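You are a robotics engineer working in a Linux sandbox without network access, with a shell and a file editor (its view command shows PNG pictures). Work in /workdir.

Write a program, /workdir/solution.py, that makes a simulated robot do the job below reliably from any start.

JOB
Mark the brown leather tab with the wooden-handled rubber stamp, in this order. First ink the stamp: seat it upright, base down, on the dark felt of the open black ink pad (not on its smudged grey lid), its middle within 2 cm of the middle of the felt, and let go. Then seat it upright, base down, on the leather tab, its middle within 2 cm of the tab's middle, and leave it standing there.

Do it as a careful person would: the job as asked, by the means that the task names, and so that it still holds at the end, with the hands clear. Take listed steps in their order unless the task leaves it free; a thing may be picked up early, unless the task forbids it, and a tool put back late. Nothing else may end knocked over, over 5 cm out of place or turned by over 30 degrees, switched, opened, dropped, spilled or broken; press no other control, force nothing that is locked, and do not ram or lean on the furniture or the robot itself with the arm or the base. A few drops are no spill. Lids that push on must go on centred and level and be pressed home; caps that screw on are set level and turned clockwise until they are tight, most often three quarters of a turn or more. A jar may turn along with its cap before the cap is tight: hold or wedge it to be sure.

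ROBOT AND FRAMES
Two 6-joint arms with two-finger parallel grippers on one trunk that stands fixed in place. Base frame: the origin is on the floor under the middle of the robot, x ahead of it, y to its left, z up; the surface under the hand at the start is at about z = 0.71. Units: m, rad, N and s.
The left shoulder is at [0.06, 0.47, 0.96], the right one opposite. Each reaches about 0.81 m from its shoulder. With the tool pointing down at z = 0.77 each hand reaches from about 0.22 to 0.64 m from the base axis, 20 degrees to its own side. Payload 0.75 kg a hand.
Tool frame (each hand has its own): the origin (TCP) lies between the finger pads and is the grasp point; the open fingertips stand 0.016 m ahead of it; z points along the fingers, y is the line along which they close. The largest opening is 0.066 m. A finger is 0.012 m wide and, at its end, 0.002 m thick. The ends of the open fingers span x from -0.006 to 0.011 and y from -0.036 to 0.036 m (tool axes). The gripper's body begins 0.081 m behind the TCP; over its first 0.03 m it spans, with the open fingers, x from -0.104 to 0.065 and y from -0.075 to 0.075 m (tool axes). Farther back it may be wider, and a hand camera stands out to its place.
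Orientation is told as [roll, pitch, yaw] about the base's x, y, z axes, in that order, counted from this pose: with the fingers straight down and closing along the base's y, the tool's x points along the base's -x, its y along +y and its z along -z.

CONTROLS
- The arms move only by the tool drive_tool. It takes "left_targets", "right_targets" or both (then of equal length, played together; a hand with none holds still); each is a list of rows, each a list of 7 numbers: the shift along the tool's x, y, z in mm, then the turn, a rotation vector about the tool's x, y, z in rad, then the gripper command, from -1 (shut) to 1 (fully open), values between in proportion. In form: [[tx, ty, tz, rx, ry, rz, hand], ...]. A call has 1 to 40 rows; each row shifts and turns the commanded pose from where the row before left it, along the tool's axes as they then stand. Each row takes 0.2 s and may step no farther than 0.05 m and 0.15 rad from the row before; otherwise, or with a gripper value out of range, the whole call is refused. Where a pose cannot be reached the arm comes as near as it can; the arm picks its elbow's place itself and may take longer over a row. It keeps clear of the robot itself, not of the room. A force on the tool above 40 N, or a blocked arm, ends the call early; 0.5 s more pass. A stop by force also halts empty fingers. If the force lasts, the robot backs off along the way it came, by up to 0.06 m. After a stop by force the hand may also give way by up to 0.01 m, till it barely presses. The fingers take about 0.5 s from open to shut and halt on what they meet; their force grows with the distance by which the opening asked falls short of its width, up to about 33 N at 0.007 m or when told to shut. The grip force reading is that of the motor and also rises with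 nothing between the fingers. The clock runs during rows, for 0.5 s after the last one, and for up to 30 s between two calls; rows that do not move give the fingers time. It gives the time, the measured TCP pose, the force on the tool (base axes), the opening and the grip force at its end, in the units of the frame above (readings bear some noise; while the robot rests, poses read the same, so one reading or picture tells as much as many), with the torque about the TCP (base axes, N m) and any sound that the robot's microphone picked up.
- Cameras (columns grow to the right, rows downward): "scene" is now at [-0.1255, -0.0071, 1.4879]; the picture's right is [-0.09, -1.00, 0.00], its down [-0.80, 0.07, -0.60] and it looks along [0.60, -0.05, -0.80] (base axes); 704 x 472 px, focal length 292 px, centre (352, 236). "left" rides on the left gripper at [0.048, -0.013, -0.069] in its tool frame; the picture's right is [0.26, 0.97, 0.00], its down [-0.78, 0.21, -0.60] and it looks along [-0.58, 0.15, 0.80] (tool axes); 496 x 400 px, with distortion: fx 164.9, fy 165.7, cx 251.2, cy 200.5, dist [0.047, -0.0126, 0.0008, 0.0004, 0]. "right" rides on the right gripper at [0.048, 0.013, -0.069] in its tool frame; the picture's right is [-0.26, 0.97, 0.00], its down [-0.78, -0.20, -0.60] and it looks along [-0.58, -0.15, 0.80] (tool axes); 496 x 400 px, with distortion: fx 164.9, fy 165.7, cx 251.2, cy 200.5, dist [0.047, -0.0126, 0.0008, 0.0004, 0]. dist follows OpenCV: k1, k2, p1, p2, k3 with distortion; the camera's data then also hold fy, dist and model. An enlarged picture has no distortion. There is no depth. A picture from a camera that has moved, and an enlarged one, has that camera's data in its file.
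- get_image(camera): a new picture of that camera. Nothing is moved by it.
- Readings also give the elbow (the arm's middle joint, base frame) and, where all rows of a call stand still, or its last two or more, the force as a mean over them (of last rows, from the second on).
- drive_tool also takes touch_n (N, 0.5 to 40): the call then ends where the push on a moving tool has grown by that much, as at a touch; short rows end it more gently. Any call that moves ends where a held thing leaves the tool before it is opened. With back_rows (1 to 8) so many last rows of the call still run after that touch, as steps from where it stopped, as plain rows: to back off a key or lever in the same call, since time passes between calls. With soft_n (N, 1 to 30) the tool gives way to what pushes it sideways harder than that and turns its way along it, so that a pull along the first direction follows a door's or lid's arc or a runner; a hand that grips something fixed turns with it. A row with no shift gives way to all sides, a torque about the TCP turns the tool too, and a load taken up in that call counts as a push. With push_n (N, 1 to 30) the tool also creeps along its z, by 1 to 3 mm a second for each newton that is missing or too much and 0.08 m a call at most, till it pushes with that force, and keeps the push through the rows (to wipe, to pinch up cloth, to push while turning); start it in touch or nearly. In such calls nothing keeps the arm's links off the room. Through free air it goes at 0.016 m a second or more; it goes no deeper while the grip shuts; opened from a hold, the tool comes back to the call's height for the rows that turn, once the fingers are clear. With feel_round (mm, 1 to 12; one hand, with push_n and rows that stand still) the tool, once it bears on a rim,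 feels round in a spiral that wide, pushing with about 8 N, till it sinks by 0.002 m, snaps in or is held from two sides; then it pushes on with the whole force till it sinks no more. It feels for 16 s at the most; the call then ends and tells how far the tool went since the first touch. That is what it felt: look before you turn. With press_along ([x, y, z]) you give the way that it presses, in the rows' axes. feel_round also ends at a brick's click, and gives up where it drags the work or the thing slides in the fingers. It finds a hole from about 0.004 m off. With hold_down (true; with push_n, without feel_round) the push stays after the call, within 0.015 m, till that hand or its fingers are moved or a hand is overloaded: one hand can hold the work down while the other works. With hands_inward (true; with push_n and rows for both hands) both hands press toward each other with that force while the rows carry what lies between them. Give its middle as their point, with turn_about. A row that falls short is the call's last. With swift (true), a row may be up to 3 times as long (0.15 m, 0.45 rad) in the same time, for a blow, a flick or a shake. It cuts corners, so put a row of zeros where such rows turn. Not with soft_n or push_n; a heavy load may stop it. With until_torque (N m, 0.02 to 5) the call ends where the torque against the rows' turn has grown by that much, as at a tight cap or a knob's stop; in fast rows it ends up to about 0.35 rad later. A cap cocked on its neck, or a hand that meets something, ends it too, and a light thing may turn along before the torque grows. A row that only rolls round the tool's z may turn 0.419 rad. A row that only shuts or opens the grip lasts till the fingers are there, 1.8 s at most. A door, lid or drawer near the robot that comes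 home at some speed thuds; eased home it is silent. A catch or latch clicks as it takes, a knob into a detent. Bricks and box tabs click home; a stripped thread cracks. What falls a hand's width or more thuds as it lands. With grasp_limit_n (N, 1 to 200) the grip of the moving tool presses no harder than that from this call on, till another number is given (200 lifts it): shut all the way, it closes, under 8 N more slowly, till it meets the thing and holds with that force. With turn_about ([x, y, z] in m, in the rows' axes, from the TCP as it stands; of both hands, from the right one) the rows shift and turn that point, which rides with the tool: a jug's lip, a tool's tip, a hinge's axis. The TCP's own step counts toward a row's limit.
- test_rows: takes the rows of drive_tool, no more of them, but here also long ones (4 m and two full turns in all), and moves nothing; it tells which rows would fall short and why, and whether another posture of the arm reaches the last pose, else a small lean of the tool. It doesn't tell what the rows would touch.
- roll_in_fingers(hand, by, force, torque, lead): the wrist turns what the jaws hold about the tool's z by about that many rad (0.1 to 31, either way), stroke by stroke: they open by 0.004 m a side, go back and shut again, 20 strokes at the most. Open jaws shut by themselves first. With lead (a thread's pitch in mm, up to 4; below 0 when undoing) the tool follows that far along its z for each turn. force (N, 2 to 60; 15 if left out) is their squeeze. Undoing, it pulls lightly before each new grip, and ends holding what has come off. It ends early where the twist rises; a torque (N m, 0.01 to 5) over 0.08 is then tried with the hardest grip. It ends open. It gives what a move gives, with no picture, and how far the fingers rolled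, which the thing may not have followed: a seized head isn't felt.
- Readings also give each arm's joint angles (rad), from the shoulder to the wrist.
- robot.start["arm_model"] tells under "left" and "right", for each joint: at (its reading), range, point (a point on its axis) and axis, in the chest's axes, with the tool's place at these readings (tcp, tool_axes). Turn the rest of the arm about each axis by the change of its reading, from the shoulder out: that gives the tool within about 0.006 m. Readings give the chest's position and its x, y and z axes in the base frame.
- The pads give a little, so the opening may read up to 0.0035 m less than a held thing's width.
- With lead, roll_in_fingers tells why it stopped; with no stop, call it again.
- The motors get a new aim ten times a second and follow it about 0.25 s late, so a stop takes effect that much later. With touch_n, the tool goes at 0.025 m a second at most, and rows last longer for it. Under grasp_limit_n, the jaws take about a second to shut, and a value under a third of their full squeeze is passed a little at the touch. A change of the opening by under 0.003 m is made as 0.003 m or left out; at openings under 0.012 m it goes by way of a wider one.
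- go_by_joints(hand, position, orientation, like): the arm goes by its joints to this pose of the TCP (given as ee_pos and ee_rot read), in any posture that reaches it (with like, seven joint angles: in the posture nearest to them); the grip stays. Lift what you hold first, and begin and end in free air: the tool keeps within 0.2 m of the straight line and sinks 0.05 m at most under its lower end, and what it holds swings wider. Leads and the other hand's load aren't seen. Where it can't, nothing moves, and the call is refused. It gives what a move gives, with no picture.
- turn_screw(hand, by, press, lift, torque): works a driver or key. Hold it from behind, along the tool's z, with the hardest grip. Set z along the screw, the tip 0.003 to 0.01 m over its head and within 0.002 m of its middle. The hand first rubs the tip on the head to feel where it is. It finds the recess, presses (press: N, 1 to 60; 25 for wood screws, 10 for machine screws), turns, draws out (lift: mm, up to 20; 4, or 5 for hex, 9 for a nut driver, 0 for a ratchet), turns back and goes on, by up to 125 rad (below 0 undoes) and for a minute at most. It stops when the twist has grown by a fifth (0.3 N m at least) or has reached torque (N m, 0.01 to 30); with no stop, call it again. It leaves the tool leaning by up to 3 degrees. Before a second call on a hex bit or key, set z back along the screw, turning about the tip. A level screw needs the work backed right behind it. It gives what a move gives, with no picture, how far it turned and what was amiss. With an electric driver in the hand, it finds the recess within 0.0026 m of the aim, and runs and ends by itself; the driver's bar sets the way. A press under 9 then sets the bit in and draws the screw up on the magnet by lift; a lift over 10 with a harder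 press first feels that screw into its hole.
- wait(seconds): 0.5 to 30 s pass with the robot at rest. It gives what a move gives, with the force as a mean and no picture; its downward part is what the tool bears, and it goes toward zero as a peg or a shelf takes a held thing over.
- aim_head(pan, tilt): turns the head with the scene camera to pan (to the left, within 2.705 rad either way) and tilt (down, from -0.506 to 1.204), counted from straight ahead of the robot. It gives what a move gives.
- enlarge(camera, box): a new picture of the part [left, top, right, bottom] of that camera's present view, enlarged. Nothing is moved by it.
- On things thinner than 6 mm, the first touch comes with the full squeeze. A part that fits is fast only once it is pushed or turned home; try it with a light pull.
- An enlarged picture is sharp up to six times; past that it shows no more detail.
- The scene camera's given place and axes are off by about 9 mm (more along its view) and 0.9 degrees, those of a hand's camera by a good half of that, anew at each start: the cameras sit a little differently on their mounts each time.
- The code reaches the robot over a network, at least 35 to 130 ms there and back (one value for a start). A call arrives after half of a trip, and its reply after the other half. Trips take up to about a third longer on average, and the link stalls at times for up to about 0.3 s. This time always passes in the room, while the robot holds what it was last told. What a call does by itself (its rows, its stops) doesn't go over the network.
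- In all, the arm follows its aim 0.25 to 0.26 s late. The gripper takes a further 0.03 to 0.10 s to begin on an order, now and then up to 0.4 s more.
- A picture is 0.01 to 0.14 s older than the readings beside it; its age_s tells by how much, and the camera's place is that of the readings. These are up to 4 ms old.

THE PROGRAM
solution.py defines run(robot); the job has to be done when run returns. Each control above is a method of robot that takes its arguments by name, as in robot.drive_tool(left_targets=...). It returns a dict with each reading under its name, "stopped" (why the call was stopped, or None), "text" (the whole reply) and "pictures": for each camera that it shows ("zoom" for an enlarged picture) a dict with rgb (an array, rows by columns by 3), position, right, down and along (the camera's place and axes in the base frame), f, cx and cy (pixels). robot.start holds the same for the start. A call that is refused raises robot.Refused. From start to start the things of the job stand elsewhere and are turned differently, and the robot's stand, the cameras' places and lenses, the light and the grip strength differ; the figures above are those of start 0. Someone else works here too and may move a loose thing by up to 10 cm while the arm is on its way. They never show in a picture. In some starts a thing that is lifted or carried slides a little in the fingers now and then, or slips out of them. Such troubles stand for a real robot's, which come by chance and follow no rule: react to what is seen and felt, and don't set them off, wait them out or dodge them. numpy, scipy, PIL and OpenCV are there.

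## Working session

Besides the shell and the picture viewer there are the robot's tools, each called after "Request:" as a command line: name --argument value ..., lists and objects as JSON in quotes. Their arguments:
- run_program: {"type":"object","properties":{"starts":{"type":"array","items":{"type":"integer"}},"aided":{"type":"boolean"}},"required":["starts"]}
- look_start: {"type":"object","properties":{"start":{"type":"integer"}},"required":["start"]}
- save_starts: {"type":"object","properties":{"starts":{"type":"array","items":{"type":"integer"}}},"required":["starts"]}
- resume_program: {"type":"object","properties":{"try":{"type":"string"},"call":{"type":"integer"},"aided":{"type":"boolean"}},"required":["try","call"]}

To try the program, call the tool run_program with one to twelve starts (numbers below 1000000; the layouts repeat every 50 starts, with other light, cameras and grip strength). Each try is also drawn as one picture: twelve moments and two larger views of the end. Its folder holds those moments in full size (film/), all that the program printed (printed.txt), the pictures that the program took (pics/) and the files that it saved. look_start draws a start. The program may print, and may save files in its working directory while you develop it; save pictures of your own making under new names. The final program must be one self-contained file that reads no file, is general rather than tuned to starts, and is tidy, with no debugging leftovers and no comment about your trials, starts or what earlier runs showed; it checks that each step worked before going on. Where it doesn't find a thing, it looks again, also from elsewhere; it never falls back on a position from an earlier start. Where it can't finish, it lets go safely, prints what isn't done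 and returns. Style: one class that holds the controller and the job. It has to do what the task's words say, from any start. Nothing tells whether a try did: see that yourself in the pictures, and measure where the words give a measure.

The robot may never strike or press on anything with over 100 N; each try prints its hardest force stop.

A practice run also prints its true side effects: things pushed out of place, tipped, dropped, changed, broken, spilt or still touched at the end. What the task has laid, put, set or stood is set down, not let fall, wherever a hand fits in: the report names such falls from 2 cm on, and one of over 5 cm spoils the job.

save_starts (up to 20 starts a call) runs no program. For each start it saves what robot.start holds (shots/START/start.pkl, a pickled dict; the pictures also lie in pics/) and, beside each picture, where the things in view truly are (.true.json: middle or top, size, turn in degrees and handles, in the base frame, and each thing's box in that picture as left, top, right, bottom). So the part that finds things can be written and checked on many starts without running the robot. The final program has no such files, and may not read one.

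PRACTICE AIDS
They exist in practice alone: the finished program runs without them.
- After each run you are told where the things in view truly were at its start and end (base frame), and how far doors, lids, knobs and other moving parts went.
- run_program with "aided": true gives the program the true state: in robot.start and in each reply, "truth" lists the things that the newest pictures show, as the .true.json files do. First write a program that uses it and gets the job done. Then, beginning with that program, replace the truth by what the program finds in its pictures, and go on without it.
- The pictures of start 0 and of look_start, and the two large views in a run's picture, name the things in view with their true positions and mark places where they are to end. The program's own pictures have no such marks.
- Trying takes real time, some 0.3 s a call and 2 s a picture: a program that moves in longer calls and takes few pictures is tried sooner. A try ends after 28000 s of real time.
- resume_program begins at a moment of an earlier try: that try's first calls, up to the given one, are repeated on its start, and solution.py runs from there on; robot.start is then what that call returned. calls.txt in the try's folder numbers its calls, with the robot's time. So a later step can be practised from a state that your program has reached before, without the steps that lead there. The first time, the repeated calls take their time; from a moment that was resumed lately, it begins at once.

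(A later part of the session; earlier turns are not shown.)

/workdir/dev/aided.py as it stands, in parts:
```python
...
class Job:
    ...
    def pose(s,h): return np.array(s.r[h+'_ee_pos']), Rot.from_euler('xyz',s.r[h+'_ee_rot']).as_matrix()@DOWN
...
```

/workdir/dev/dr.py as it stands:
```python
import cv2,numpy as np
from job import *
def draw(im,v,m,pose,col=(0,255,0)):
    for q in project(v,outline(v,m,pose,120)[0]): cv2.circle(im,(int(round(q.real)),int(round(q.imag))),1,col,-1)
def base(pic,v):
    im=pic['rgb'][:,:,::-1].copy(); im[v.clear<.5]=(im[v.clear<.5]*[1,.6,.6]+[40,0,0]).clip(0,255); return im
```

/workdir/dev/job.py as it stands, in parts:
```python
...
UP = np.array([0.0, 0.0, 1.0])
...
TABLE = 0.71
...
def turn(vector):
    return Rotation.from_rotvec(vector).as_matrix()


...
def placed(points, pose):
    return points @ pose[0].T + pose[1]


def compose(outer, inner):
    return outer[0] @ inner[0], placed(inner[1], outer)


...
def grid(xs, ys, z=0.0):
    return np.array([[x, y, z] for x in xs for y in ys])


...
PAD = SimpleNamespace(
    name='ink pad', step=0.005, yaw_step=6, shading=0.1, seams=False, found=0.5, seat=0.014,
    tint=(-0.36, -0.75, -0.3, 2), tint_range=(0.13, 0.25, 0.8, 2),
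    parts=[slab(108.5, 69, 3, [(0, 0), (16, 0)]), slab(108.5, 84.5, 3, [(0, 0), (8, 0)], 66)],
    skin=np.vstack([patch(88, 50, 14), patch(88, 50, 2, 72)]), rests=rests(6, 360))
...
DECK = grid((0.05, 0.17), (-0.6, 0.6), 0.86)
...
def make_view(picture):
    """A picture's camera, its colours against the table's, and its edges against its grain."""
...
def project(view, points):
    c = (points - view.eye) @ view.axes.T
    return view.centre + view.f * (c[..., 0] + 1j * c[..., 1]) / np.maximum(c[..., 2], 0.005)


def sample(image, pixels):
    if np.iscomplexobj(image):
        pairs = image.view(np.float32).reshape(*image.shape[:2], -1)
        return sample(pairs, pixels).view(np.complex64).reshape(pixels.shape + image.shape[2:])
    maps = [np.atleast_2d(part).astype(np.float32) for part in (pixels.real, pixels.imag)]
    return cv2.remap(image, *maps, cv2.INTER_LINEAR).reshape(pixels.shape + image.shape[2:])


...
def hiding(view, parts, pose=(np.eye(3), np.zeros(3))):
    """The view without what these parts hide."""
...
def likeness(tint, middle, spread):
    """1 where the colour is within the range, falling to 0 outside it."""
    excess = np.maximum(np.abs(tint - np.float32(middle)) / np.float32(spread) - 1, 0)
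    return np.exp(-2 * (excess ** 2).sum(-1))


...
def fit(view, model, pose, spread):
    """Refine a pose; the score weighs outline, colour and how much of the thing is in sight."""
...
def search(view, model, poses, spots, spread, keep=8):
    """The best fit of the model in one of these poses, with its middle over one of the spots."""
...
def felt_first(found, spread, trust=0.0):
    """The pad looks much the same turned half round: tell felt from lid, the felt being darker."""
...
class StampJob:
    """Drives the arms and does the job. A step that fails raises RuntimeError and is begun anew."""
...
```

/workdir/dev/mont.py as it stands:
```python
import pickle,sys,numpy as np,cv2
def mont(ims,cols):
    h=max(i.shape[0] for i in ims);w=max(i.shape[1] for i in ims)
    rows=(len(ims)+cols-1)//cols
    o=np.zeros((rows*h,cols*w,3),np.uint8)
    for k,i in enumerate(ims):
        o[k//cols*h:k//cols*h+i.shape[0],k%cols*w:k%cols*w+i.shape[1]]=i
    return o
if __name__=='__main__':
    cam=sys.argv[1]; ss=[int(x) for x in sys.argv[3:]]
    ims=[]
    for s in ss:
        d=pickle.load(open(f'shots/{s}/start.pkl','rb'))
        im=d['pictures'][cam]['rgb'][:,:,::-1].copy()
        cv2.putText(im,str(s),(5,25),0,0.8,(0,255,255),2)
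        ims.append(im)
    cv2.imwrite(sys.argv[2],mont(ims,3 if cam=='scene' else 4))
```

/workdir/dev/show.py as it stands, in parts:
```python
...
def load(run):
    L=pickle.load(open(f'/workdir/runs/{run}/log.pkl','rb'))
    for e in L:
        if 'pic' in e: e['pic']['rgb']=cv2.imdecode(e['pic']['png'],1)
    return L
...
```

Request:
run_program --starts '[35,36,37,38,39,40,41]'

```text
start 35: the program ran to its end; ended at 133 s after 81 calls; force stops 0; side effects: none; picture: runs/017_start35/film.png
truly, at the start (base frame, m): rubber stamp middle [0.344, 0.104, 0.749], turned -90.0 degrees; ink pad top [0.267, -0.06, 0.724], turned 49.0 degrees; middle of the leather tab top [0.295, -0.387, 0.713], turned -42.0 degrees; leather tab middle [0.295, -0.387, 0.712], turned -132.0 degrees; ink pad middle [0.239, -0.036, 0.718], turned 49.0 degrees; snap tray middle [0.532, 0.073, 0.734], turned -90.0 degrees; zip bag middle [0.496, -0.141, 0.711], its own corners [[0.458, -0.179, 0.711], [0.516, -0.191, 0.711], [0.534, -0.108, 0.711], [0.475, -0.096, 0.711]], 100% lying open; zip bag middle [0.537, 0.274, 0.742], its own corners [[0.543, 0.336, 0.738], [0.482, 0.304, 0.746], [0.528, 0.214, 0.739], [0.59, 0.249, 0.745]], 100% lying open; shirt button middle [0.609, -0.108, 0.711], turned -24.0 degrees; zip bag middle [0.514, 0.31, 0.741], its own corners [[0.463, 0.357, 0.749], [0.457, 0.272, 0.732], [0.561, 0.263, 0.747], [0.568, 0.348, 0.739]], 100% lying open; zip bag middle [0.594, 0.275, 0.741], its own corners [[0.639, 0.313, 0.734], [0.57, 0.328, 0.739], [0.551, 0.24, 0.749], [0.621, 0.227, 0.753]], 100% lying open; zip bag middle [0.476, 0.373, 0.741], its own corners [[0.532, 0.384, 0.737], [0.482, 0.432, 0.746], [0.42, 0.365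, 0.746], [0.474, 0.319, 0.746]], 100% lying open; zip bag middle [0.502, 0.376, 0.742], its own corners [[0.492, 0.314, 0.743], [0.555, 0.342, 0.744], [0.513, 0.436, 0.741], [0.451, 0.403, 0.751]], 100% lying open; bag wad middle [0.554, 0.336, 0.726], turned -93.0 degrees; zip bag middle [0.598, 0.317, 0.74], its own corners [[0.534, 0.341, 0.744], [0.547, 0.272, 0.743], [0.657, 0.293, 0.737], [0.642, 0.36, 0.752]], 100% lying open; shank button middle [0.685, -0.119, 0.714], turned -43.0 degrees
truly, at the end (base frame, m): rubber stamp middle [0.299, -0.388, 0.752], turned -133.0 degrees; ink pad top [0.267, -0.06, 0.724], turned 49.0 degrees; middle of the leather tab top [0.295, -0.387, 0.713], turned -42.0 degrees; zip bag middle [0.476, 0.373, 0.741], its own corners [[0.532, 0.384, 0.737], [0.482, 0.432, 0.746], [0.42, 0.365, 0.746], [0.474, 0.319, 0.746]], 100% lying open; leather tab middle [0.295, -0.387, 0.712], turned -132.0 degrees; zip bag middle [0.502, 0.376, 0.742], its own corners [[0.492, 0.314, 0.743], [0.555, 0.342, 0.744], [0.513, 0.436, 0.741], [0.451, 0.403, 0.751]], 100% lying open; zip bag middle [0.507, 0.454, 0.738], its own corners [[0.509, 0.392, 0.736], [0.565, 0.434, 0.738], [0.508, 0.51, 0.725], [0.453, 0.466, 0.724]], 97% lying open; zip bag middle [0.515, 0.425, 0.742], its own corners [[0.54, 0.364, 0.739], [0.58, 0.432, 0.74], [0.492, 0.483, 0.751], [0.455, 0.414, 0.751]], 100% lying open; zip bag middle [0.514, 0.31, 0.741], its own corners [[0.463, 0.357, 0.749], [0.457, 0.272, 0.732], [0.561, 0.263, 0.747], [0.568, 0.348, 0.739]], 100% lying open; zip bag middle [0.55, 0.395, 0.74], its own corners [[0.553, 0.328, 0.738], [0.615, 0.38, 0.74], [0.549, 0.459, 0.747], [0.489, 0.405, 0.741]], 100% lying open; zip bag middle [0.571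, 0.451, 0.743], its own corners [[0.532, 0.492, 0.748], [0.519, 0.433, 0.743], [0.607, 0.412, 0.743], [0.62, 0.471, 0.738]], 100% lying open; bag wad middle [0.554, 0.414, 0.726], turned -87.0 degrees; zip bag middle [0.537, 0.274, 0.742], its own corners [[0.543, 0.336, 0.738], [0.482, 0.304, 0.746], [0.528, 0.214, 0.739], [0.59, 0.249, 0.745]], 100% lying open; bag wad middle [0.554, 0.336, 0.726], turned -93.0 degrees; zip bag middle [0.586, 0.475, 0.738], its own corners [[0.559, 0.42, 0.738], [0.628, 0.43, 0.734], [0.615, 0.526, 0.744], [0.546, 0.518, 0.738]], 100% lying open; zip bag middle [0.6, 0.389, 0.741], its own corners [[0.6, 0.452, 0.737], [0.541, 0.413, 0.744], [0.597, 0.33, 0.737], [0.656, 0.37, 0.748]], 100% lying open
The stamp stands on the ink pad.
The stamp stands on the leather tab.

start 36: the program ran to its end; ended at 151 s after 101 calls; force stops 0; side effects: none; picture: runs/017_start36/film.png
truly, at the start (base frame, m): rubber stamp middle [0.469, 0.131, 0.749], turned -90.0 degrees; ink pad top [0.275, -0.04, 0.724], turned -49.0 degrees; middle of the leather tab top [0.317, -0.216, 0.713], turned 40.0 degrees; leather tab middle [0.317, -0.216, 0.712], turned -50.0 degrees; snap fastener middle [0.528, -0.101, 0.712], turned -56.0 degrees; snap tray middle [0.582, 0.173, 0.734], turned -90.0 degrees; ink pad middle [0.302, -0.016, 0.718], turned -49.0 degrees; zip bag middle [0.546, -0.041, 0.711], its own corners [[0.508, -0.079, 0.711], [0.566, -0.091, 0.711], [0.584, -0.008, 0.711], [0.525, 0.004, 0.711]], 100% lying open; zip bag middle [0.587, 0.374, 0.742], its own corners [[0.593, 0.436, 0.738], [0.532, 0.404, 0.746], [0.578, 0.314, 0.739], [0.64, 0.349, 0.745]], 100% lying open; zip bag middle [0.564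, 0.41, 0.741], its own corners [[0.513, 0.457, 0.749], [0.507, 0.372, 0.732], [0.611, 0.363, 0.747], [0.618, 0.448, 0.739]], 100% lying open; shank button middle [0.712, -0.089, 0.714], turned -45.0 degrees; zip bag middle [0.645, 0.375, 0.741], its own corners [[0.689, 0.413, 0.734], [0.62, 0.428, 0.739], [0.601, 0.34, 0.749], [0.671, 0.327, 0.753]], 100% lying open; zip bag middle [0.526, 0.473, 0.741], its own corners [[0.582, 0.484, 0.737], [0.532, 0.532, 0.746], [0.47, 0.464, 0.746], [0.524, 0.419, 0.746]], 100% lying open; zip bag middle [0.552, 0.476, 0.742], its own corners [[0.542, 0.414, 0.743], [0.605, 0.442, 0.744], [0.563, 0.536, 0.741], [0.501, 0.503, 0.751]], 100% lying open; bag wad middle [0.604, 0.436, 0.726], turned -93.0 degrees; zip bag middle [0.648, 0.417, 0.74], its own corners [[0.584, 0.441, 0.744], [0.598, 0.372, 0.743], [0.707, 0.393, 0.737], [0.692, 0.46, 0.752]], 100% lying open
truly, at the end (base frame, m): rubber stamp middle [0.315, -0.217, 0.752], turned -50.0 degrees; ink pad top [0.275, -0.04, 0.724], turned -49.0 degrees; middle of the leather tab top [0.317, -0.216, 0.713], turned 40.0 degrees; zip bag middle [0.526, 0.473, 0.741], its own corners [[0.582, 0.484, 0.737], [0.532, 0.532, 0.746], [0.47, 0.464, 0.746], [0.524, 0.419, 0.746]], 100% lying open; zip bag middle [0.552, 0.476, 0.742], its own corners [[0.542, 0.414, 0.743], [0.605, 0.442, 0.744], [0.563, 0.536, 0.741], [0.501, 0.503, 0.751]], 100% lying open; zip bag middle [0.564, 0.41, 0.741], its own corners [[0.513, 0.457, 0.749], [0.507, 0.372, 0.732], [0.611, 0.363, 0.747], [0.618, 0.448, 0.739]], 100% lying open; zip bag middle [0.565, 0.525, 0.742], its own corners [[0.59, 0.464, 0.739], [0.63, 0.532, 0.74], [0.542, 0.583, 0.751], [0.505, 0.514, 0.751]], 100% lying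 open; zip bag middle [0.587, 0.374, 0.742], its own corners [[0.593, 0.436, 0.738], [0.532, 0.404, 0.746], [0.578, 0.314, 0.738], [0.64, 0.349, 0.745]], 100% lying open; leather tab middle [0.317, -0.216, 0.712], turned -50.0 degrees; zip bag middle [0.557, 0.554, 0.738], its own corners [[0.559, 0.492, 0.736], [0.615, 0.534, 0.738], [0.558, 0.61, 0.725], [0.503, 0.566, 0.724]], 97% lying open; zip bag middle [0.6, 0.495, 0.74], its own corners [[0.603, 0.428, 0.738], [0.665, 0.48, 0.74], [0.599, 0.559, 0.747], [0.539, 0.505, 0.741]], 100% lying open; bag wad middle [0.604, 0.436, 0.726], turned -93.0 degrees; bag wad middle [0.604, 0.514, 0.726], turned -87.0 degrees; zip bag middle [0.648, 0.417, 0.74], its own corners [[0.584, 0.441, 0.744], [0.598, 0.372, 0.743], [0.707, 0.393, 0.737], [0.692, 0.46, 0.752]], 100% lying open; zip bag middle [0.622, 0.551, 0.743], its own corners [[0.582, 0.592, 0.748], [0.569, 0.533, 0.743], [0.657, 0.512, 0.743], [0.67, 0.571, 0.738]], 100% lying open; zip bag middle [0.645, 0.375, 0.741], its own corners [[0.689, 0.413, 0.734], [0.62, 0.428, 0.739], [0.601, 0.34, 0.749], [0.671, 0.327, 0.753]], 100% lying open
The stamp stands on the ink pad.
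The stamp stands on the leather tab.

start 37: the program ran to its end; ended at 129 s after 83 calls; force stops 0; side effects: none; picture: runs/017_start37/film.png
truly, at the start (base frame, m): rubber stamp middle [0.373, 0.266, 0.749], turned -90.0 degrees; ink pad top [0.37, -0.091, 0.724], turned 3.0 degrees; middle of the leather tab top [0.454, -0.226, 0.713], turned 153.0 degrees; leather tab middle [0.454, -0.226, 0.712], turned 63.0 degrees; ink pad middle [0.368, -0.055, 0.718], turned 3.0 degrees; snap fastener middle [0.628, -0.151, 0.712], turned -56.0 degrees; snap fastener middle [0.639, -0.168, 0.712], turned -53.0 degrees; snap fastener middle [0.649, -0.151, 0.712], turned -85.0 degrees; zip bag middle [0.646, -0.091, 0.711], its own corners [[0.608, -0.129, 0.711], [0.666, -0.141, 0.711], [0.684, -0.058, 0.711], [0.625, -0.046, 0.711]], 100% lying open; snap fastener middle [0.693, -0.117, 0.712], turned -64.0 degrees; snap fastener middle [0.688, -0.099, 0.712], turned -44.0 degrees; snap fastener middle [0.698, -0.084, 0.712], turned -17.0 degrees; snap tray middle [0.682, 0.123, 0.734], turned -90.0 degrees; zip bag middle [0.664, 0.36, 0.741], its own corners [[0.613, 0.407, 0.749], [0.607, 0.322, 0.732], [0.711, 0.313, 0.747], [0.718, 0.397, 0.739]], 100% lying open; zip bag middle [0.687, 0.324, 0.742], its own corners [[0.693, 0.386, 0.738], [0.632, 0.354, 0.746], [0.678, 0.264, 0.739], [0.74, 0.299, 0.745]], 100% lying open; zip bag middle [0.626, 0.423, 0.741], its own corners [[0.682, 0.433, 0.737], [0.632, 0.482, 0.746], [0.57, 0.414, 0.746], [0.624, 0.368, 0.746]], 100% lying open
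truly, at the end (base frame, m): rubber stamp middle [0.452, -0.226, 0.752], turned -118.0 degrees; ink pad top [0.37, -0.091, 0.724], turned 3.0 degrees; middle of the leather tab top [0.454, -0.226, 0.713], turned 153.0 degrees; leather tab middle [0.454, -0.226, 0.712], turned 63.0 degrees; zip bag middle [0.626, 0.423, 0.741], its own corners [[0.682, 0.433, 0.737], [0.632, 0.482, 0.746], [0.57, 0.414, 0.746], [0.624, 0.368, 0.746]], 100% lying open; zip bag middle [0.652, 0.426, 0.742], its own corners [[0.642, 0.364, 0.743], [0.705, 0.392, 0.744], [0.663, 0.485, 0.741], [0.601, 0.453, 0.751]], 100% lying open; zip bag middle [0.664, 0.36, 0.741], its own corners [[0.613, 0.407, 0.749], [0.607, 0.322, 0.732], [0.711, 0.313, 0.747], [0.718, 0.397, 0.739]], 100% lying open; zip bag middle [0.657, 0.504, 0.738], its own corners [[0.659, 0.442, 0.736], [0.715, 0.484, 0.738], [0.658, 0.56, 0.725], [0.603, 0.516, 0.724]], 97% lying open; zip bag middle [0.665, 0.475, 0.742], its own corners [[0.69, 0.414, 0.739], [0.73, 0.482, 0.74], [0.642, 0.533, 0.751], [0.605, 0.464, 0.751]], 100% lying open; zip bag middle [0.687, 0.324, 0.742], its own corners [[0.693, 0.386, 0.738], [0.632, 0.354, 0.746], [0.678, 0.264, 0.739], [0.74, 0.299, 0.745]], 100% lying open; zip bag middle [0.7, 0.445, 0.74], its own corners [[0.703, 0.378, 0.738], [0.765, 0.43, 0.74], [0.699, 0.509, 0.747], [0.639, 0.455, 0.741]], 100% lying open; bag wad middle [0.704, 0.386, 0.726], turned -93.0 degrees; bag wad middle [0.704, 0.464, 0.726], turned -87.0 degrees; ink pad middle [0.368, -0.055, 0.718], turned 3.0 degrees; zip bag middle [0.721, 0.501, 0.743], its own corners [[0.682, 0.542, 0.748], [0.669, 0.483, 0.743], [0.757, 0.462, 0.743], [0.77, 0.521, 0.738]], 100% lying open
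The stamp stands on the ink pad.
The stamp stands on the leather tab.

start 38: the program ran to its end; ended at 122 s after 84 calls; force stops 0; side effects: none; picture: runs/017_start38/film.png
truly, at the start (base frame, m): rubber stamp middle [0.335, 0.12, 0.749], turned -45.0 degrees; ink pad top [0.513, 0.008, 0.724], turned -179.0 degrees; middle of the leather tab top [0.489, -0.22, 0.713], turned 79.0 degrees; leather tab middle [0.489, -0.22, 0.712], turned -11.0 degrees; ink pad middle [0.513, -0.028, 0.718], turned -179.0 degrees; snap tray middle [0.466, 0.287, 0.734], turned -45.0 degrees; zip bag middle [0.592, 0.11, 0.711], its own corners [[0.591, 0.056, 0.711], [0.642, 0.089, 0.711], [0.595, 0.16, 0.711], [0.545, 0.127, 0.711]], 100% lying open; snap fastener middle [0.606, 0.159, 0.712], turned 27.0 degrees; snap fastener middle [0.624, 0.151, 0.712], turned 28.0 degrees; snap fastener middle [0.627, 0.134, 0.712], turned 1.0 degrees; snap fastener middle [0.622, 0.055, 0.712], turned -10.0 degrees; snap fastener middle [0.636, 0.07, 0.712], turned -40.0 degrees; snap fastener middle [0.643, 0.125, 0.712], turned -19.0 degrees; snap fastener middle [0.641, 0.051, 0.712], turned -8.0 degrees; snap fastener middle [0.658, 0.064, 0.712], turned -41.0 degrees; zip bag middle [0.327, 0.432, 0.742], its own corners [[0.288, 0.481, 0.738], [0.267, 0.415, 0.746], [0.363, 0.384, 0.739], [0.382, 0.452, 0.745]], 100% lying open
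truly, at the end (base frame, m): rubber stamp middle [0.488, -0.22, 0.752], turned -11.0 degrees; ink pad top [0.513, 0.008, 0.724], turned -179.0 degrees; middle of the leather tab top [0.489, -0.22, 0.713], turned 78.0 degrees; zip bag middle [0.327, 0.432, 0.742], its own corners [[0.288, 0.481, 0.738], [0.267, 0.415, 0.746], [0.363, 0.384, 0.739], [0.382, 0.452, 0.745]], 100% lying open; zip bag middle [0.367, 0.474, 0.741], its own corners [[0.372, 0.532, 0.734], [0.313, 0.494, 0.739], [0.362, 0.418, 0.749], [0.42, 0.459, 0.753]], 100% lying open; zip bag middle [0.286, 0.441, 0.741], its own corners [[0.216, 0.438, 0.749], [0.272, 0.374, 0.732], [0.352, 0.442, 0.747], [0.297, 0.506, 0.739]], 100% lying open; zip bag middle [0.339, 0.506, 0.74], its own corners [[0.278, 0.477, 0.744], [0.336, 0.438, 0.743], [0.398, 0.53, 0.737], [0.34, 0.568, 0.752]], 100% lying open; zip bag middle [0.387, 0.529, 0.742], its own corners [[0.337, 0.551, 0.749], [0.349, 0.491, 0.739], [0.431, 0.506, 0.747], [0.419, 0.566, 0.75]], 100% lying open; bag wad middle [0.295, 0.488, 0.726], turned -48.0 degrees; zip bag middle [0.23, 0.479, 0.742], its own corners [[0.267, 0.428, 0.743], [0.292, 0.493, 0.744], [0.196, 0.529, 0.741], [0.175, 0.463, 0.751]], 100% lying open; zip bag middle [0.396, 0.55, 0.738], its own corners [[0.338, 0.587, 0.743], [0.345, 0.507, 0.731], [0.446, 0.512, 0.733], [0.441, 0.592, 0.73]], 100% lying open; zip bag middle [0.214, 0.459, 0.741], its own corners [[0.246, 0.506, 0.737], [0.176, 0.504, 0.746], [0.181, 0.414, 0.746], [0.251, 0.419, 0.746]], 100% lying open; zip bag middle [0.251, 0.527, 0.74], its own corners [[0.3, 0.482, 0.738], [0.307, 0.562, 0.74], [0.205, 0.571, 0.747], [0.201, 0.491, 0.741]], 100% lying open; zip bag middle [0.29, 0.558, 0.741],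 its own corners [[0.245, 0.603, 0.737], [0.232, 0.533, 0.744], [0.33, 0.514, 0.737], [0.343, 0.584, 0.748]], 100% lying open; plastic basin middle [0.291, 0.537, 0.728], turned -45.0 degrees; zip bag middle [0.315, 0.595, 0.741], its own corners [[0.323, 0.532, 0.737], [0.376, 0.578, 0.739], [0.311, 0.655, 0.745], [0.258, 0.61, 0.738]], 100% lying open
The stamp stands on the ink pad.
The stamp stands on the leather tab.

start 39: the program ran to its end; ended at 119 s after 78 calls; force stops 0; side effects: none; picture: runs/017_start39/film.png
truly, at the start (base frame, m): rubber stamp middle [0.279, 0.167, 0.749], turned -90.0 degrees; ink pad top [0.381, -0.025, 0.724], turned 99.0 degrees; middle of the leather tab top [0.405, -0.146, 0.713], turned 93.0 degrees; leather tab middle [0.405, -0.146, 0.712], turned 3.0 degrees; snap fastener middle [0.478, -0.151, 0.712], turned -55.0 degrees; snap fastener middle [0.489, -0.167, 0.712], turned -53.0 degrees; snap fastener middle [0.499, -0.15, 0.712], turned -85.0 degrees; ink pad middle [0.345, -0.031, 0.718], turned 99.0 degrees; zip bag middle [0.496, -0.091, 0.711], its own corners [[0.458, -0.129, 0.711], [0.516, -0.141, 0.711], [0.534, -0.058, 0.711], [0.475, -0.045, 0.711]], 100% lying open; snap fastener middle [0.511, -0.17, 0.712], turned -86.0 degrees; snap tray middle [0.532, 0.124, 0.734], turned -90.0 degrees; snap fastener middle [0.538, -0.099, 0.712], turned -44.0 degrees; snap fastener middle [0.543, -0.116, 0.712], turned -64.0 degrees; snap fastener middle [0.548, -0.084, 0.712], turned -17.0 degrees; snap fastener middle [0.541, -0.066, 0.712], turned -18.0 degrees; shirt button middle [0.569, -0.137, 0.711], turned -6.0 degrees
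truly, at the end (base frame, m): rubber stamp middle [0.408, -0.143, 0.752], turned 3.0 degrees; ink pad top [0.381, -0.025, 0.724], turned 99.0 degrees; middle of the leather tab top [0.405, -0.146, 0.713], turned 93.0 degrees; zip bag middle [0.476, 0.423, 0.741], its own corners [[0.532, 0.434, 0.737], [0.482, 0.482, 0.746], [0.42, 0.415, 0.746], [0.474, 0.369, 0.746]], 100% lying open; zip bag middle [0.502, 0.426, 0.742], its own corners [[0.492, 0.364, 0.743], [0.555, 0.392, 0.744], [0.513, 0.486, 0.741], [0.451, 0.453, 0.751]], 100% lying open; zip bag middle [0.515, 0.475, 0.742], its own corners [[0.54, 0.414, 0.739], [0.58, 0.483, 0.74], [0.492, 0.533, 0.751], [0.455, 0.464, 0.751]], 100% lying open; zip bag middle [0.514, 0.36, 0.741], its own corners [[0.463, 0.407, 0.749], [0.457, 0.322, 0.732], [0.561, 0.313, 0.747], [0.567, 0.398, 0.739]], 100% lying open; zip bag middle [0.507, 0.504, 0.738], its own corners [[0.509, 0.443, 0.736], [0.565, 0.484, 0.738], [0.508, 0.56, 0.725], [0.453, 0.516, 0.724]], 97% lying open; zip bag middle [0.55, 0.445, 0.74], its own corners [[0.553, 0.378, 0.738], [0.615, 0.43, 0.74], [0.549, 0.509, 0.747], [0.489, 0.455, 0.741]], 100% lying open; zip bag middle [0.537, 0.324, 0.742], its own corners [[0.543, 0.386, 0.738], [0.482, 0.354, 0.746], [0.528, 0.265, 0.739], [0.59, 0.299, 0.745]], 100% lying open; bag wad middle [0.554, 0.464, 0.726], turned -87.0 degrees; bag wad middle [0.554, 0.386, 0.726], turned -93.0 degrees; zip bag middle [0.571, 0.501, 0.743], its own corners [[0.532, 0.542, 0.748], [0.519, 0.483, 0.743], [0.607, 0.462, 0.743], [0.62, 0.521, 0.738]], 100% lying open; zip bag middle [0.6, 0.44, 0.741], its own corners [[0.6, 0.503, 0.737], [0.541, 0.463, 0.744], [0.597, 0.38, 0.737], [0.656, 0.42, 0.748]], 100%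 lying open; zip bag middle [0.598, 0.368, 0.74], its own corners [[0.534, 0.391, 0.744], [0.547, 0.322, 0.743], [0.656, 0.343, 0.737], [0.642, 0.41, 0.752]], 100% lying open; plastic basin middle [0.585, 0.424, 0.728], turned -90.0 degrees
The stamp stands on the ink pad.
The stamp stands on the leather tab.

start 40: the program ran to its end; ended at 129 s after 86 calls; force stops 0; side effects: none; picture: runs/017_start40/film.png
truly, at the start (base frame, m): rubber stamp middle [0.36, 0.178, 0.749], turned -90.0 degrees; ink pad top [0.301, 0.016, 0.724], turned -140.0 degrees; middle of the leather tab top [0.347, -0.177, 0.713], turned 86.0 degrees; leather tab middle [0.347, -0.177, 0.712], turned -4.0 degrees; zip bag middle [0.564, 0.36, 0.741], its own corners [[0.513, 0.407, 0.749], [0.507, 0.322, 0.732], [0.611, 0.313, 0.747], [0.618, 0.398, 0.739]], 100% lying open; zip bag middle [0.587, 0.324, 0.742], its own corners [[0.593, 0.386, 0.738], [0.532, 0.354, 0.746], [0.578, 0.264, 0.739], [0.64, 0.299, 0.745]], 100% lying open; snap tray middle [0.582, 0.123, 0.734], turned -90.0 degrees; zip bag middle [0.526, 0.423, 0.741], its own corners [[0.582, 0.434, 0.737], [0.532, 0.482, 0.746], [0.47, 0.414, 0.746], [0.524, 0.369, 0.746]], 100% lying open; ink pad middle [0.324, -0.012, 0.718], turned -140.0 degrees; zip bag middle [0.552, 0.426, 0.742], its own corners [[0.542, 0.364, 0.743], [0.605, 0.392, 0.744], [0.563, 0.486, 0.741], [0.501, 0.453, 0.751]], 100% lying open; snap fastener middle [0.528, -0.151, 0.712], turned -56.0 degrees; snap fastener middle [0.539, -0.168, 0.712], turned -53.0 degrees; zip bag middle [0.644, 0.325, 0.741], its own corners [[0.689, 0.363, 0.734], [0.62, 0.378, 0.739], [0.601, 0.29, 0.749], [0.671, 0.277,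 0.753]], 100% lying open; snap fastener middle [0.549, -0.151, 0.712], turned -85.0 degrees; bag wad middle [0.604, 0.386, 0.726], turned -93.0 degrees; snap fastener middle [0.561, -0.17, 0.712], turned -86.0 degrees
truly, at the end (base frame, m): rubber stamp middle [0.343, -0.176, 0.752], turned 176.0 degrees; ink pad top [0.301, 0.016, 0.724], turned -140.0 degrees; middle of the leather tab top [0.347, -0.177, 0.713], turned 86.0 degrees; zip bag middle [0.526, 0.423, 0.741], its own corners [[0.582, 0.434, 0.737], [0.532, 0.482, 0.746], [0.47, 0.414, 0.746], [0.524, 0.369, 0.746]], 100% lying open; zip bag middle [0.552, 0.426, 0.742], its own corners [[0.542, 0.364, 0.743], [0.605, 0.392, 0.744], [0.563, 0.486, 0.741], [0.501, 0.453, 0.751]], 100% lying open; zip bag middle [0.564, 0.36, 0.741], its own corners [[0.513, 0.407, 0.749], [0.507, 0.322, 0.732], [0.611, 0.313, 0.747], [0.618, 0.398, 0.739]], 100% lying open; zip bag middle [0.565, 0.475, 0.742], its own corners [[0.59, 0.414, 0.739], [0.63, 0.482, 0.74], [0.542, 0.533, 0.751], [0.505, 0.464, 0.751]], 100% lying open; zip bag middle [0.557, 0.504, 0.738], its own corners [[0.559, 0.442, 0.736], [0.615, 0.484, 0.738], [0.558, 0.56, 0.725], [0.503, 0.516, 0.724]], 97% lying open; zip bag middle [0.6, 0.445, 0.74], its own corners [[0.603, 0.378, 0.738], [0.665, 0.43, 0.74], [0.599, 0.509, 0.747], [0.539, 0.455, 0.741]], 100% lying open; zip bag middle [0.587, 0.324, 0.742], its own corners [[0.593, 0.386, 0.738], [0.532, 0.354, 0.746], [0.578, 0.264, 0.739], [0.64, 0.299, 0.745]], 100% lying open; bag wad middle [0.604, 0.386, 0.726], turned -93.0 degrees; bag wad middle [0.604, 0.464, 0.726], turned -87.0 degrees; zip bag middle [0.621, 0.501, 0.743], its own corners [[0.582, 0.542, 0.748], [0.569,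 0.483, 0.743], [0.657, 0.462, 0.743], [0.67, 0.521, 0.738]], 100% lying open; leather tab middle [0.347, -0.177, 0.712], turned -4.0 degrees; zip bag middle [0.65, 0.439, 0.741], its own corners [[0.65, 0.502, 0.737], [0.591, 0.463, 0.744], [0.647, 0.38, 0.737], [0.706, 0.42, 0.748]], 100% lying open; zip bag middle [0.648, 0.367, 0.74], its own corners [[0.584, 0.391, 0.744], [0.598, 0.322, 0.743], [0.707, 0.343, 0.737], [0.692, 0.41, 0.752]], 100% lying open
The stamp stands on the ink pad.
The stamp stands on the leather tab.

start 41: the program ran to its end; ended at 122 s after 78 calls; force stops 0; side effects: none; picture: runs/017_start41/film.png
truly, at the start (base frame, m): rubber stamp middle [0.478, 0.215, 0.749], turned -90.0 degrees; ink pad top [0.355, -0.052, 0.724], turned 62.0 degrees; middle of the leather tab top [0.448, -0.181, 0.713], turned 92.0 degrees; leather tab middle [0.448, -0.181, 0.712], turned 2.0 degrees; snap fastener middle [0.578, -0.151, 0.712], turned -55.0 degrees; snap fastener middle [0.589, -0.167, 0.712], turned -53.0 degrees; ink pad middle [0.323, -0.035, 0.718], turned 62.0 degrees; snap fastener middle [0.599, -0.15, 0.712], turned -85.0 degrees; snap fastener middle [0.611, -0.17, 0.712], turned -86.0 degrees; zip bag middle [0.596, -0.091, 0.711], its own corners [[0.558, -0.129, 0.711], [0.616, -0.141, 0.711], [0.634, -0.058, 0.711], [0.575, -0.045, 0.711]], 100% lying open; snap tray middle [0.632, 0.124, 0.734], turned -90.0 degrees; snap fastener middle [0.638, -0.099, 0.712], turned -44.0 degrees; zip bag middle [0.614, 0.36, 0.741], its own corners [[0.563, 0.407, 0.749], [0.557, 0.322, 0.732], [0.661, 0.313, 0.747], [0.667, 0.398, 0.739]], 100% lying open; zip bag middle [0.637, 0.324, 0.742], its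 own corners [[0.643, 0.386, 0.738], [0.582, 0.354, 0.746], [0.628, 0.265, 0.739], [0.69, 0.299, 0.745]], 100% lying open; zip bag middle [0.576, 0.423, 0.741], its own corners [[0.632, 0.434, 0.737], [0.582, 0.482, 0.746], [0.52, 0.415, 0.746], [0.574, 0.369, 0.746]], 100% lying open; zip bag middle [0.602, 0.426, 0.742], its own corners [[0.592, 0.364, 0.743], [0.655, 0.392, 0.744], [0.613, 0.486, 0.741], [0.551, 0.453, 0.751]], 100% lying open
truly, at the end (base frame, m): rubber stamp middle [0.45, -0.183, 0.752], turned -178.0 degrees; ink pad top [0.355, -0.052, 0.724], turned 62.0 degrees; middle of the leather tab top [0.448, -0.181, 0.713], turned 92.0 degrees; zip bag middle [0.576, 0.423, 0.741], its own corners [[0.632, 0.434, 0.737], [0.582, 0.482, 0.746], [0.52, 0.415, 0.746], [0.574, 0.369, 0.746]], 100% lying open; zip bag middle [0.602, 0.426, 0.742], its own corners [[0.592, 0.364, 0.743], [0.655, 0.392, 0.744], [0.613, 0.486, 0.741], [0.551, 0.453, 0.751]], 100% lying open; zip bag middle [0.614, 0.36, 0.741], its own corners [[0.563, 0.407, 0.749], [0.557, 0.322, 0.732], [0.661, 0.313, 0.747], [0.667, 0.398, 0.739]], 100% lying open; zip bag middle [0.615, 0.475, 0.742], its own corners [[0.64, 0.414, 0.739], [0.68, 0.483, 0.74], [0.592, 0.533, 0.751], [0.555, 0.464, 0.751]], 100% lying open; zip bag middle [0.607, 0.504, 0.738], its own corners [[0.609, 0.443, 0.736], [0.665, 0.484, 0.738], [0.608, 0.56, 0.725], [0.553, 0.516, 0.724]], 97% lying open; leather tab middle [0.448, -0.181, 0.712], turned 2.0 degrees; zip bag middle [0.65, 0.445, 0.74], its own corners [[0.653, 0.378, 0.738], [0.715, 0.43, 0.74], [0.649, 0.509, 0.747], [0.589, 0.455, 0.741]], 100% lying open; zip bag middle [0.637, 0.324, 0.742], its own corners [[0.643, 0.386, 0.738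], [0.582, 0.354, 0.746], [0.628, 0.265, 0.739], [0.69, 0.299, 0.745]], 100% lying open; bag wad middle [0.654, 0.386, 0.726], turned -93.0 degrees; bag wad middle [0.654, 0.464, 0.726], turned -87.0 degrees; zip bag middle [0.671, 0.501, 0.743], its own corners [[0.632, 0.542, 0.748], [0.619, 0.483, 0.743], [0.707, 0.462, 0.743], [0.72, 0.521, 0.738]], 100% lying open; zip bag middle [0.7, 0.44, 0.741], its own corners [[0.7, 0.503, 0.737], [0.641, 0.463, 0.744], [0.697, 0.38, 0.737], [0.756, 0.42, 0.748]], 100% lying open; plastic basin middle [0.685, 0.424, 0.728], turned -90.0 degrees
The stamp stands on the ink pad.
The stamp stands on the leather tab.
```

```bash
cd /workdir && OMP_NUM_THREADS=1 python3 dev/inkcheck.py $(cd runs; ls -d 017_*)
```

```text
017_start35 felt 2 mm lean 0
017_start36 felt 2 mm lean 1
017_start37 felt 3 mm lean 0
017_start38 felt 3 mm lean 0
017_start39 felt 10 mm lean 0
017_start40 felt 2 mm lean 0
017_start41 felt 3 mm lean 0
```

View /workdir/dev/m1.png

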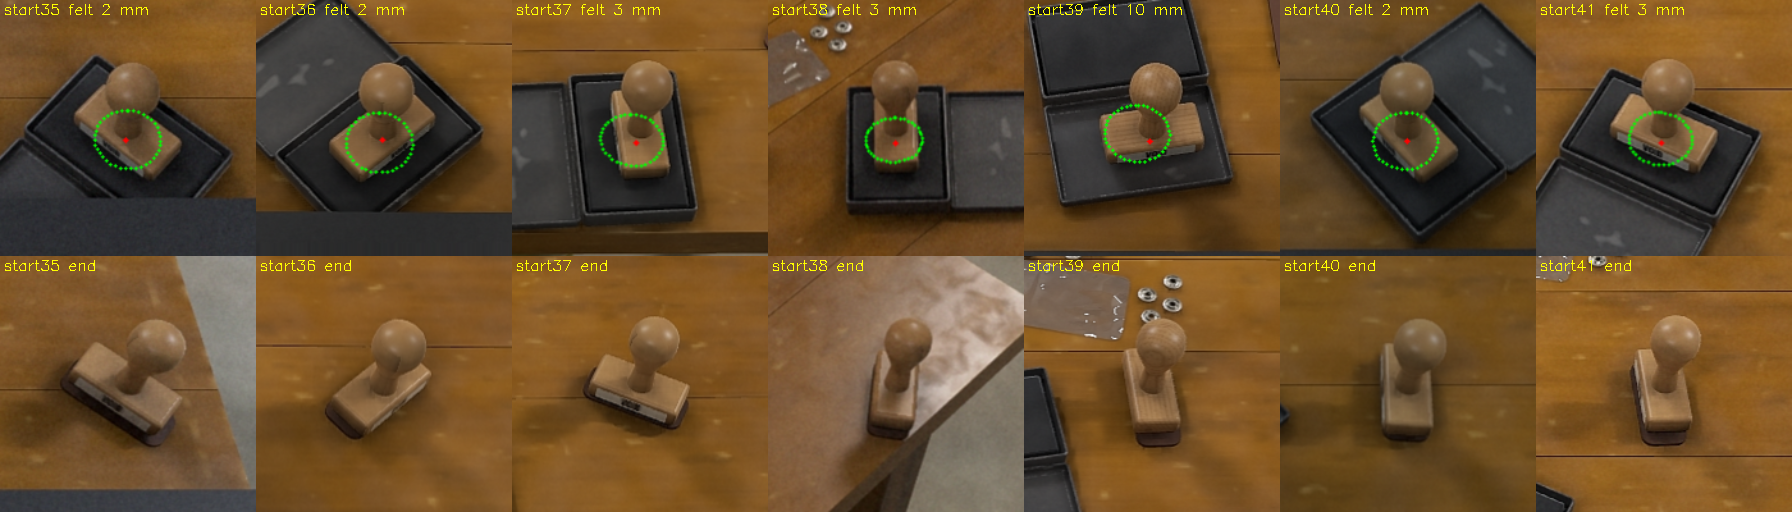

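```bash
cd /workdir && ls runs/017_start39/pics | grep png | tr '\n' ' '; cat > dev/p39.py <<'EOF'
import sys,glob,json,os
sys.path.insert(0,'/workdir/dev')
from job import *
from dr import draw
from mont import mont
def pic(p):
    d=json.load(open(p[:-4]+'.json')); d['rgb']=cv2.imread(p)[:,:,::-1].copy(); return d
P=sorted(glob.glob('/workdir/runs/017_start39/pics/*.png')); S=[i for i,p in enumerate(P) if p.endswith('scene.png')][1:]
ims=[]
for k in S:
    for p,y in zip(P[k+1:k+3],(.2,-.2)):
        c=pic(p); v=hiding(make_view(c),[DECK]); span=np.arange(-.27,.27,PAD.step)
        f=search(v,PAD,PAD.rests,grid(span,span)+[.4,y,TABLE],StampJob.SCENE_SPREAD)
        o=fit(v,PAD,compose(f.pose,(turn(UP*np.pi),np.array([0,.0735,0]))),StampJob.SCENE_SPREAD)
        skin=project(v,placed(PAD.skin,f.pose)); t=sample(v.tint,skin); bare=(likeness(t,PAD.tint,PAD.tint_range)>.5)&(sample(v.clear,skin)>.99)
        print(os.path.basename(p),(f.pose[1]*1000).round(),'%.2f/%.2f other %.2f/%.2f'%(f.score,f.match,o.score,o.match),'bare',[int(b.sum()) for b in np.split(bare,2)],'tint',[np.median(h,0).round(2) for h in np.split(t,2)],'->',(felt_first(f,StampJob.SCENE_SPREAD).pose[1]*1000).round())
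        im=c['rgb'][:,:,::-1].copy(); draw(im,v,PAD,f.pose)
        for q,b in zip(skin,bare): cv2.circle(im,(int(q.real),int(q.imag)),1,(0,255,255) if b else (0,0,255),-1)
        if k==S[0]: ims.append(cv2.resize(im,(640,430)))
for p in P[S[0]+3:S[1]][4:]: ims.append(cv2.resize(cv2.imread(p),(640,430)))
cv2.imwrite('/workdir/dev/m1.png',mont(ims[:6],3))
EOF
OMP_NUM_THREADS=1 python3 dev/p39.py
```

```text
000_left.png 000_right.png 000_scene.png 007_scene.png 008_zoom.png 009_zoom.png 013_zoom.png 015_zoom.png 018_zoom.png 021_zoom.png 027_zoom.png 032_zoom.png 034_zoom.png 039_zoom.png 044_zoom.png 050_scene.png 051_zoom.png 052_zoom.png 057_zoom.png 060_zoom.png 062_zoom.png 064_zoom.png 068_zoom.png 073_zoom.png 075_zoom.png 080_zoom.png 084_zoom.png 090_scene.png 091_zoom.png 092_zoom.png 008_zoom.png [303. -43. 714.] 0.91/0.91 other 0.63/0.63 bare [22, 24] tint [array([-0.35, -0.77, -0.17,  1.09], dtype=float32), array([-0.36, -0.79, -0.48,  1.4 ], dtype=float32)] -> [303. -43. 714.]
009_zoom.png [380. -31. 703.] 0.76/0.76 other 0.73/0.73 bare [23, 24] tint [array([-0.37, -0.87, -0.56,  1.65], dtype=float32), array([-0.36, -0.85, -0.34,  1.61], dtype=float32)] -> [380. -31. 703.]
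051_zoom.png [303. -43. 714.] 0.91/0.91 other 0.63/0.63 bare [14, 22] tint [array([-0.31, -0.73, -0.26,  2.63], dtype=float32), array([-0.36, -0.78, -0.45,  1.43], dtype=float32)] -> [303. -43. 714.]
052_zoom.png [380. -31. 703.] 0.75/0.75 other 0.73/0.73 bare [22, 18] tint [array([-0.37, -0.87, -0.53,  1.82], dtype=float32), array([-0.32, -0.81, -0.38,  3.17], dtype=float32)] -> [380. -31. 703.]
091_zoom.png [303. -43. 714.] 0.91/0.91 other 0.61/0.61 bare [22, 24] tint [array([-0.34, -0.76, -0.19,  1.23], dtype=float32), array([-0.36, -0.78, -0.52,  1.47], dtype=float32)] -> [380. -31. 705.]
092_zoom.png [380. -31. 703.] 0.75/0.75 other 0.72/0.72 bare [23, 24] tint [array([-0.37, -0.87, -0.58,  1.64], dtype=float32), array([-0.36, -0.85, -0.32,  1.49], dtype=float32)] -> [380. -31. 703.]
```

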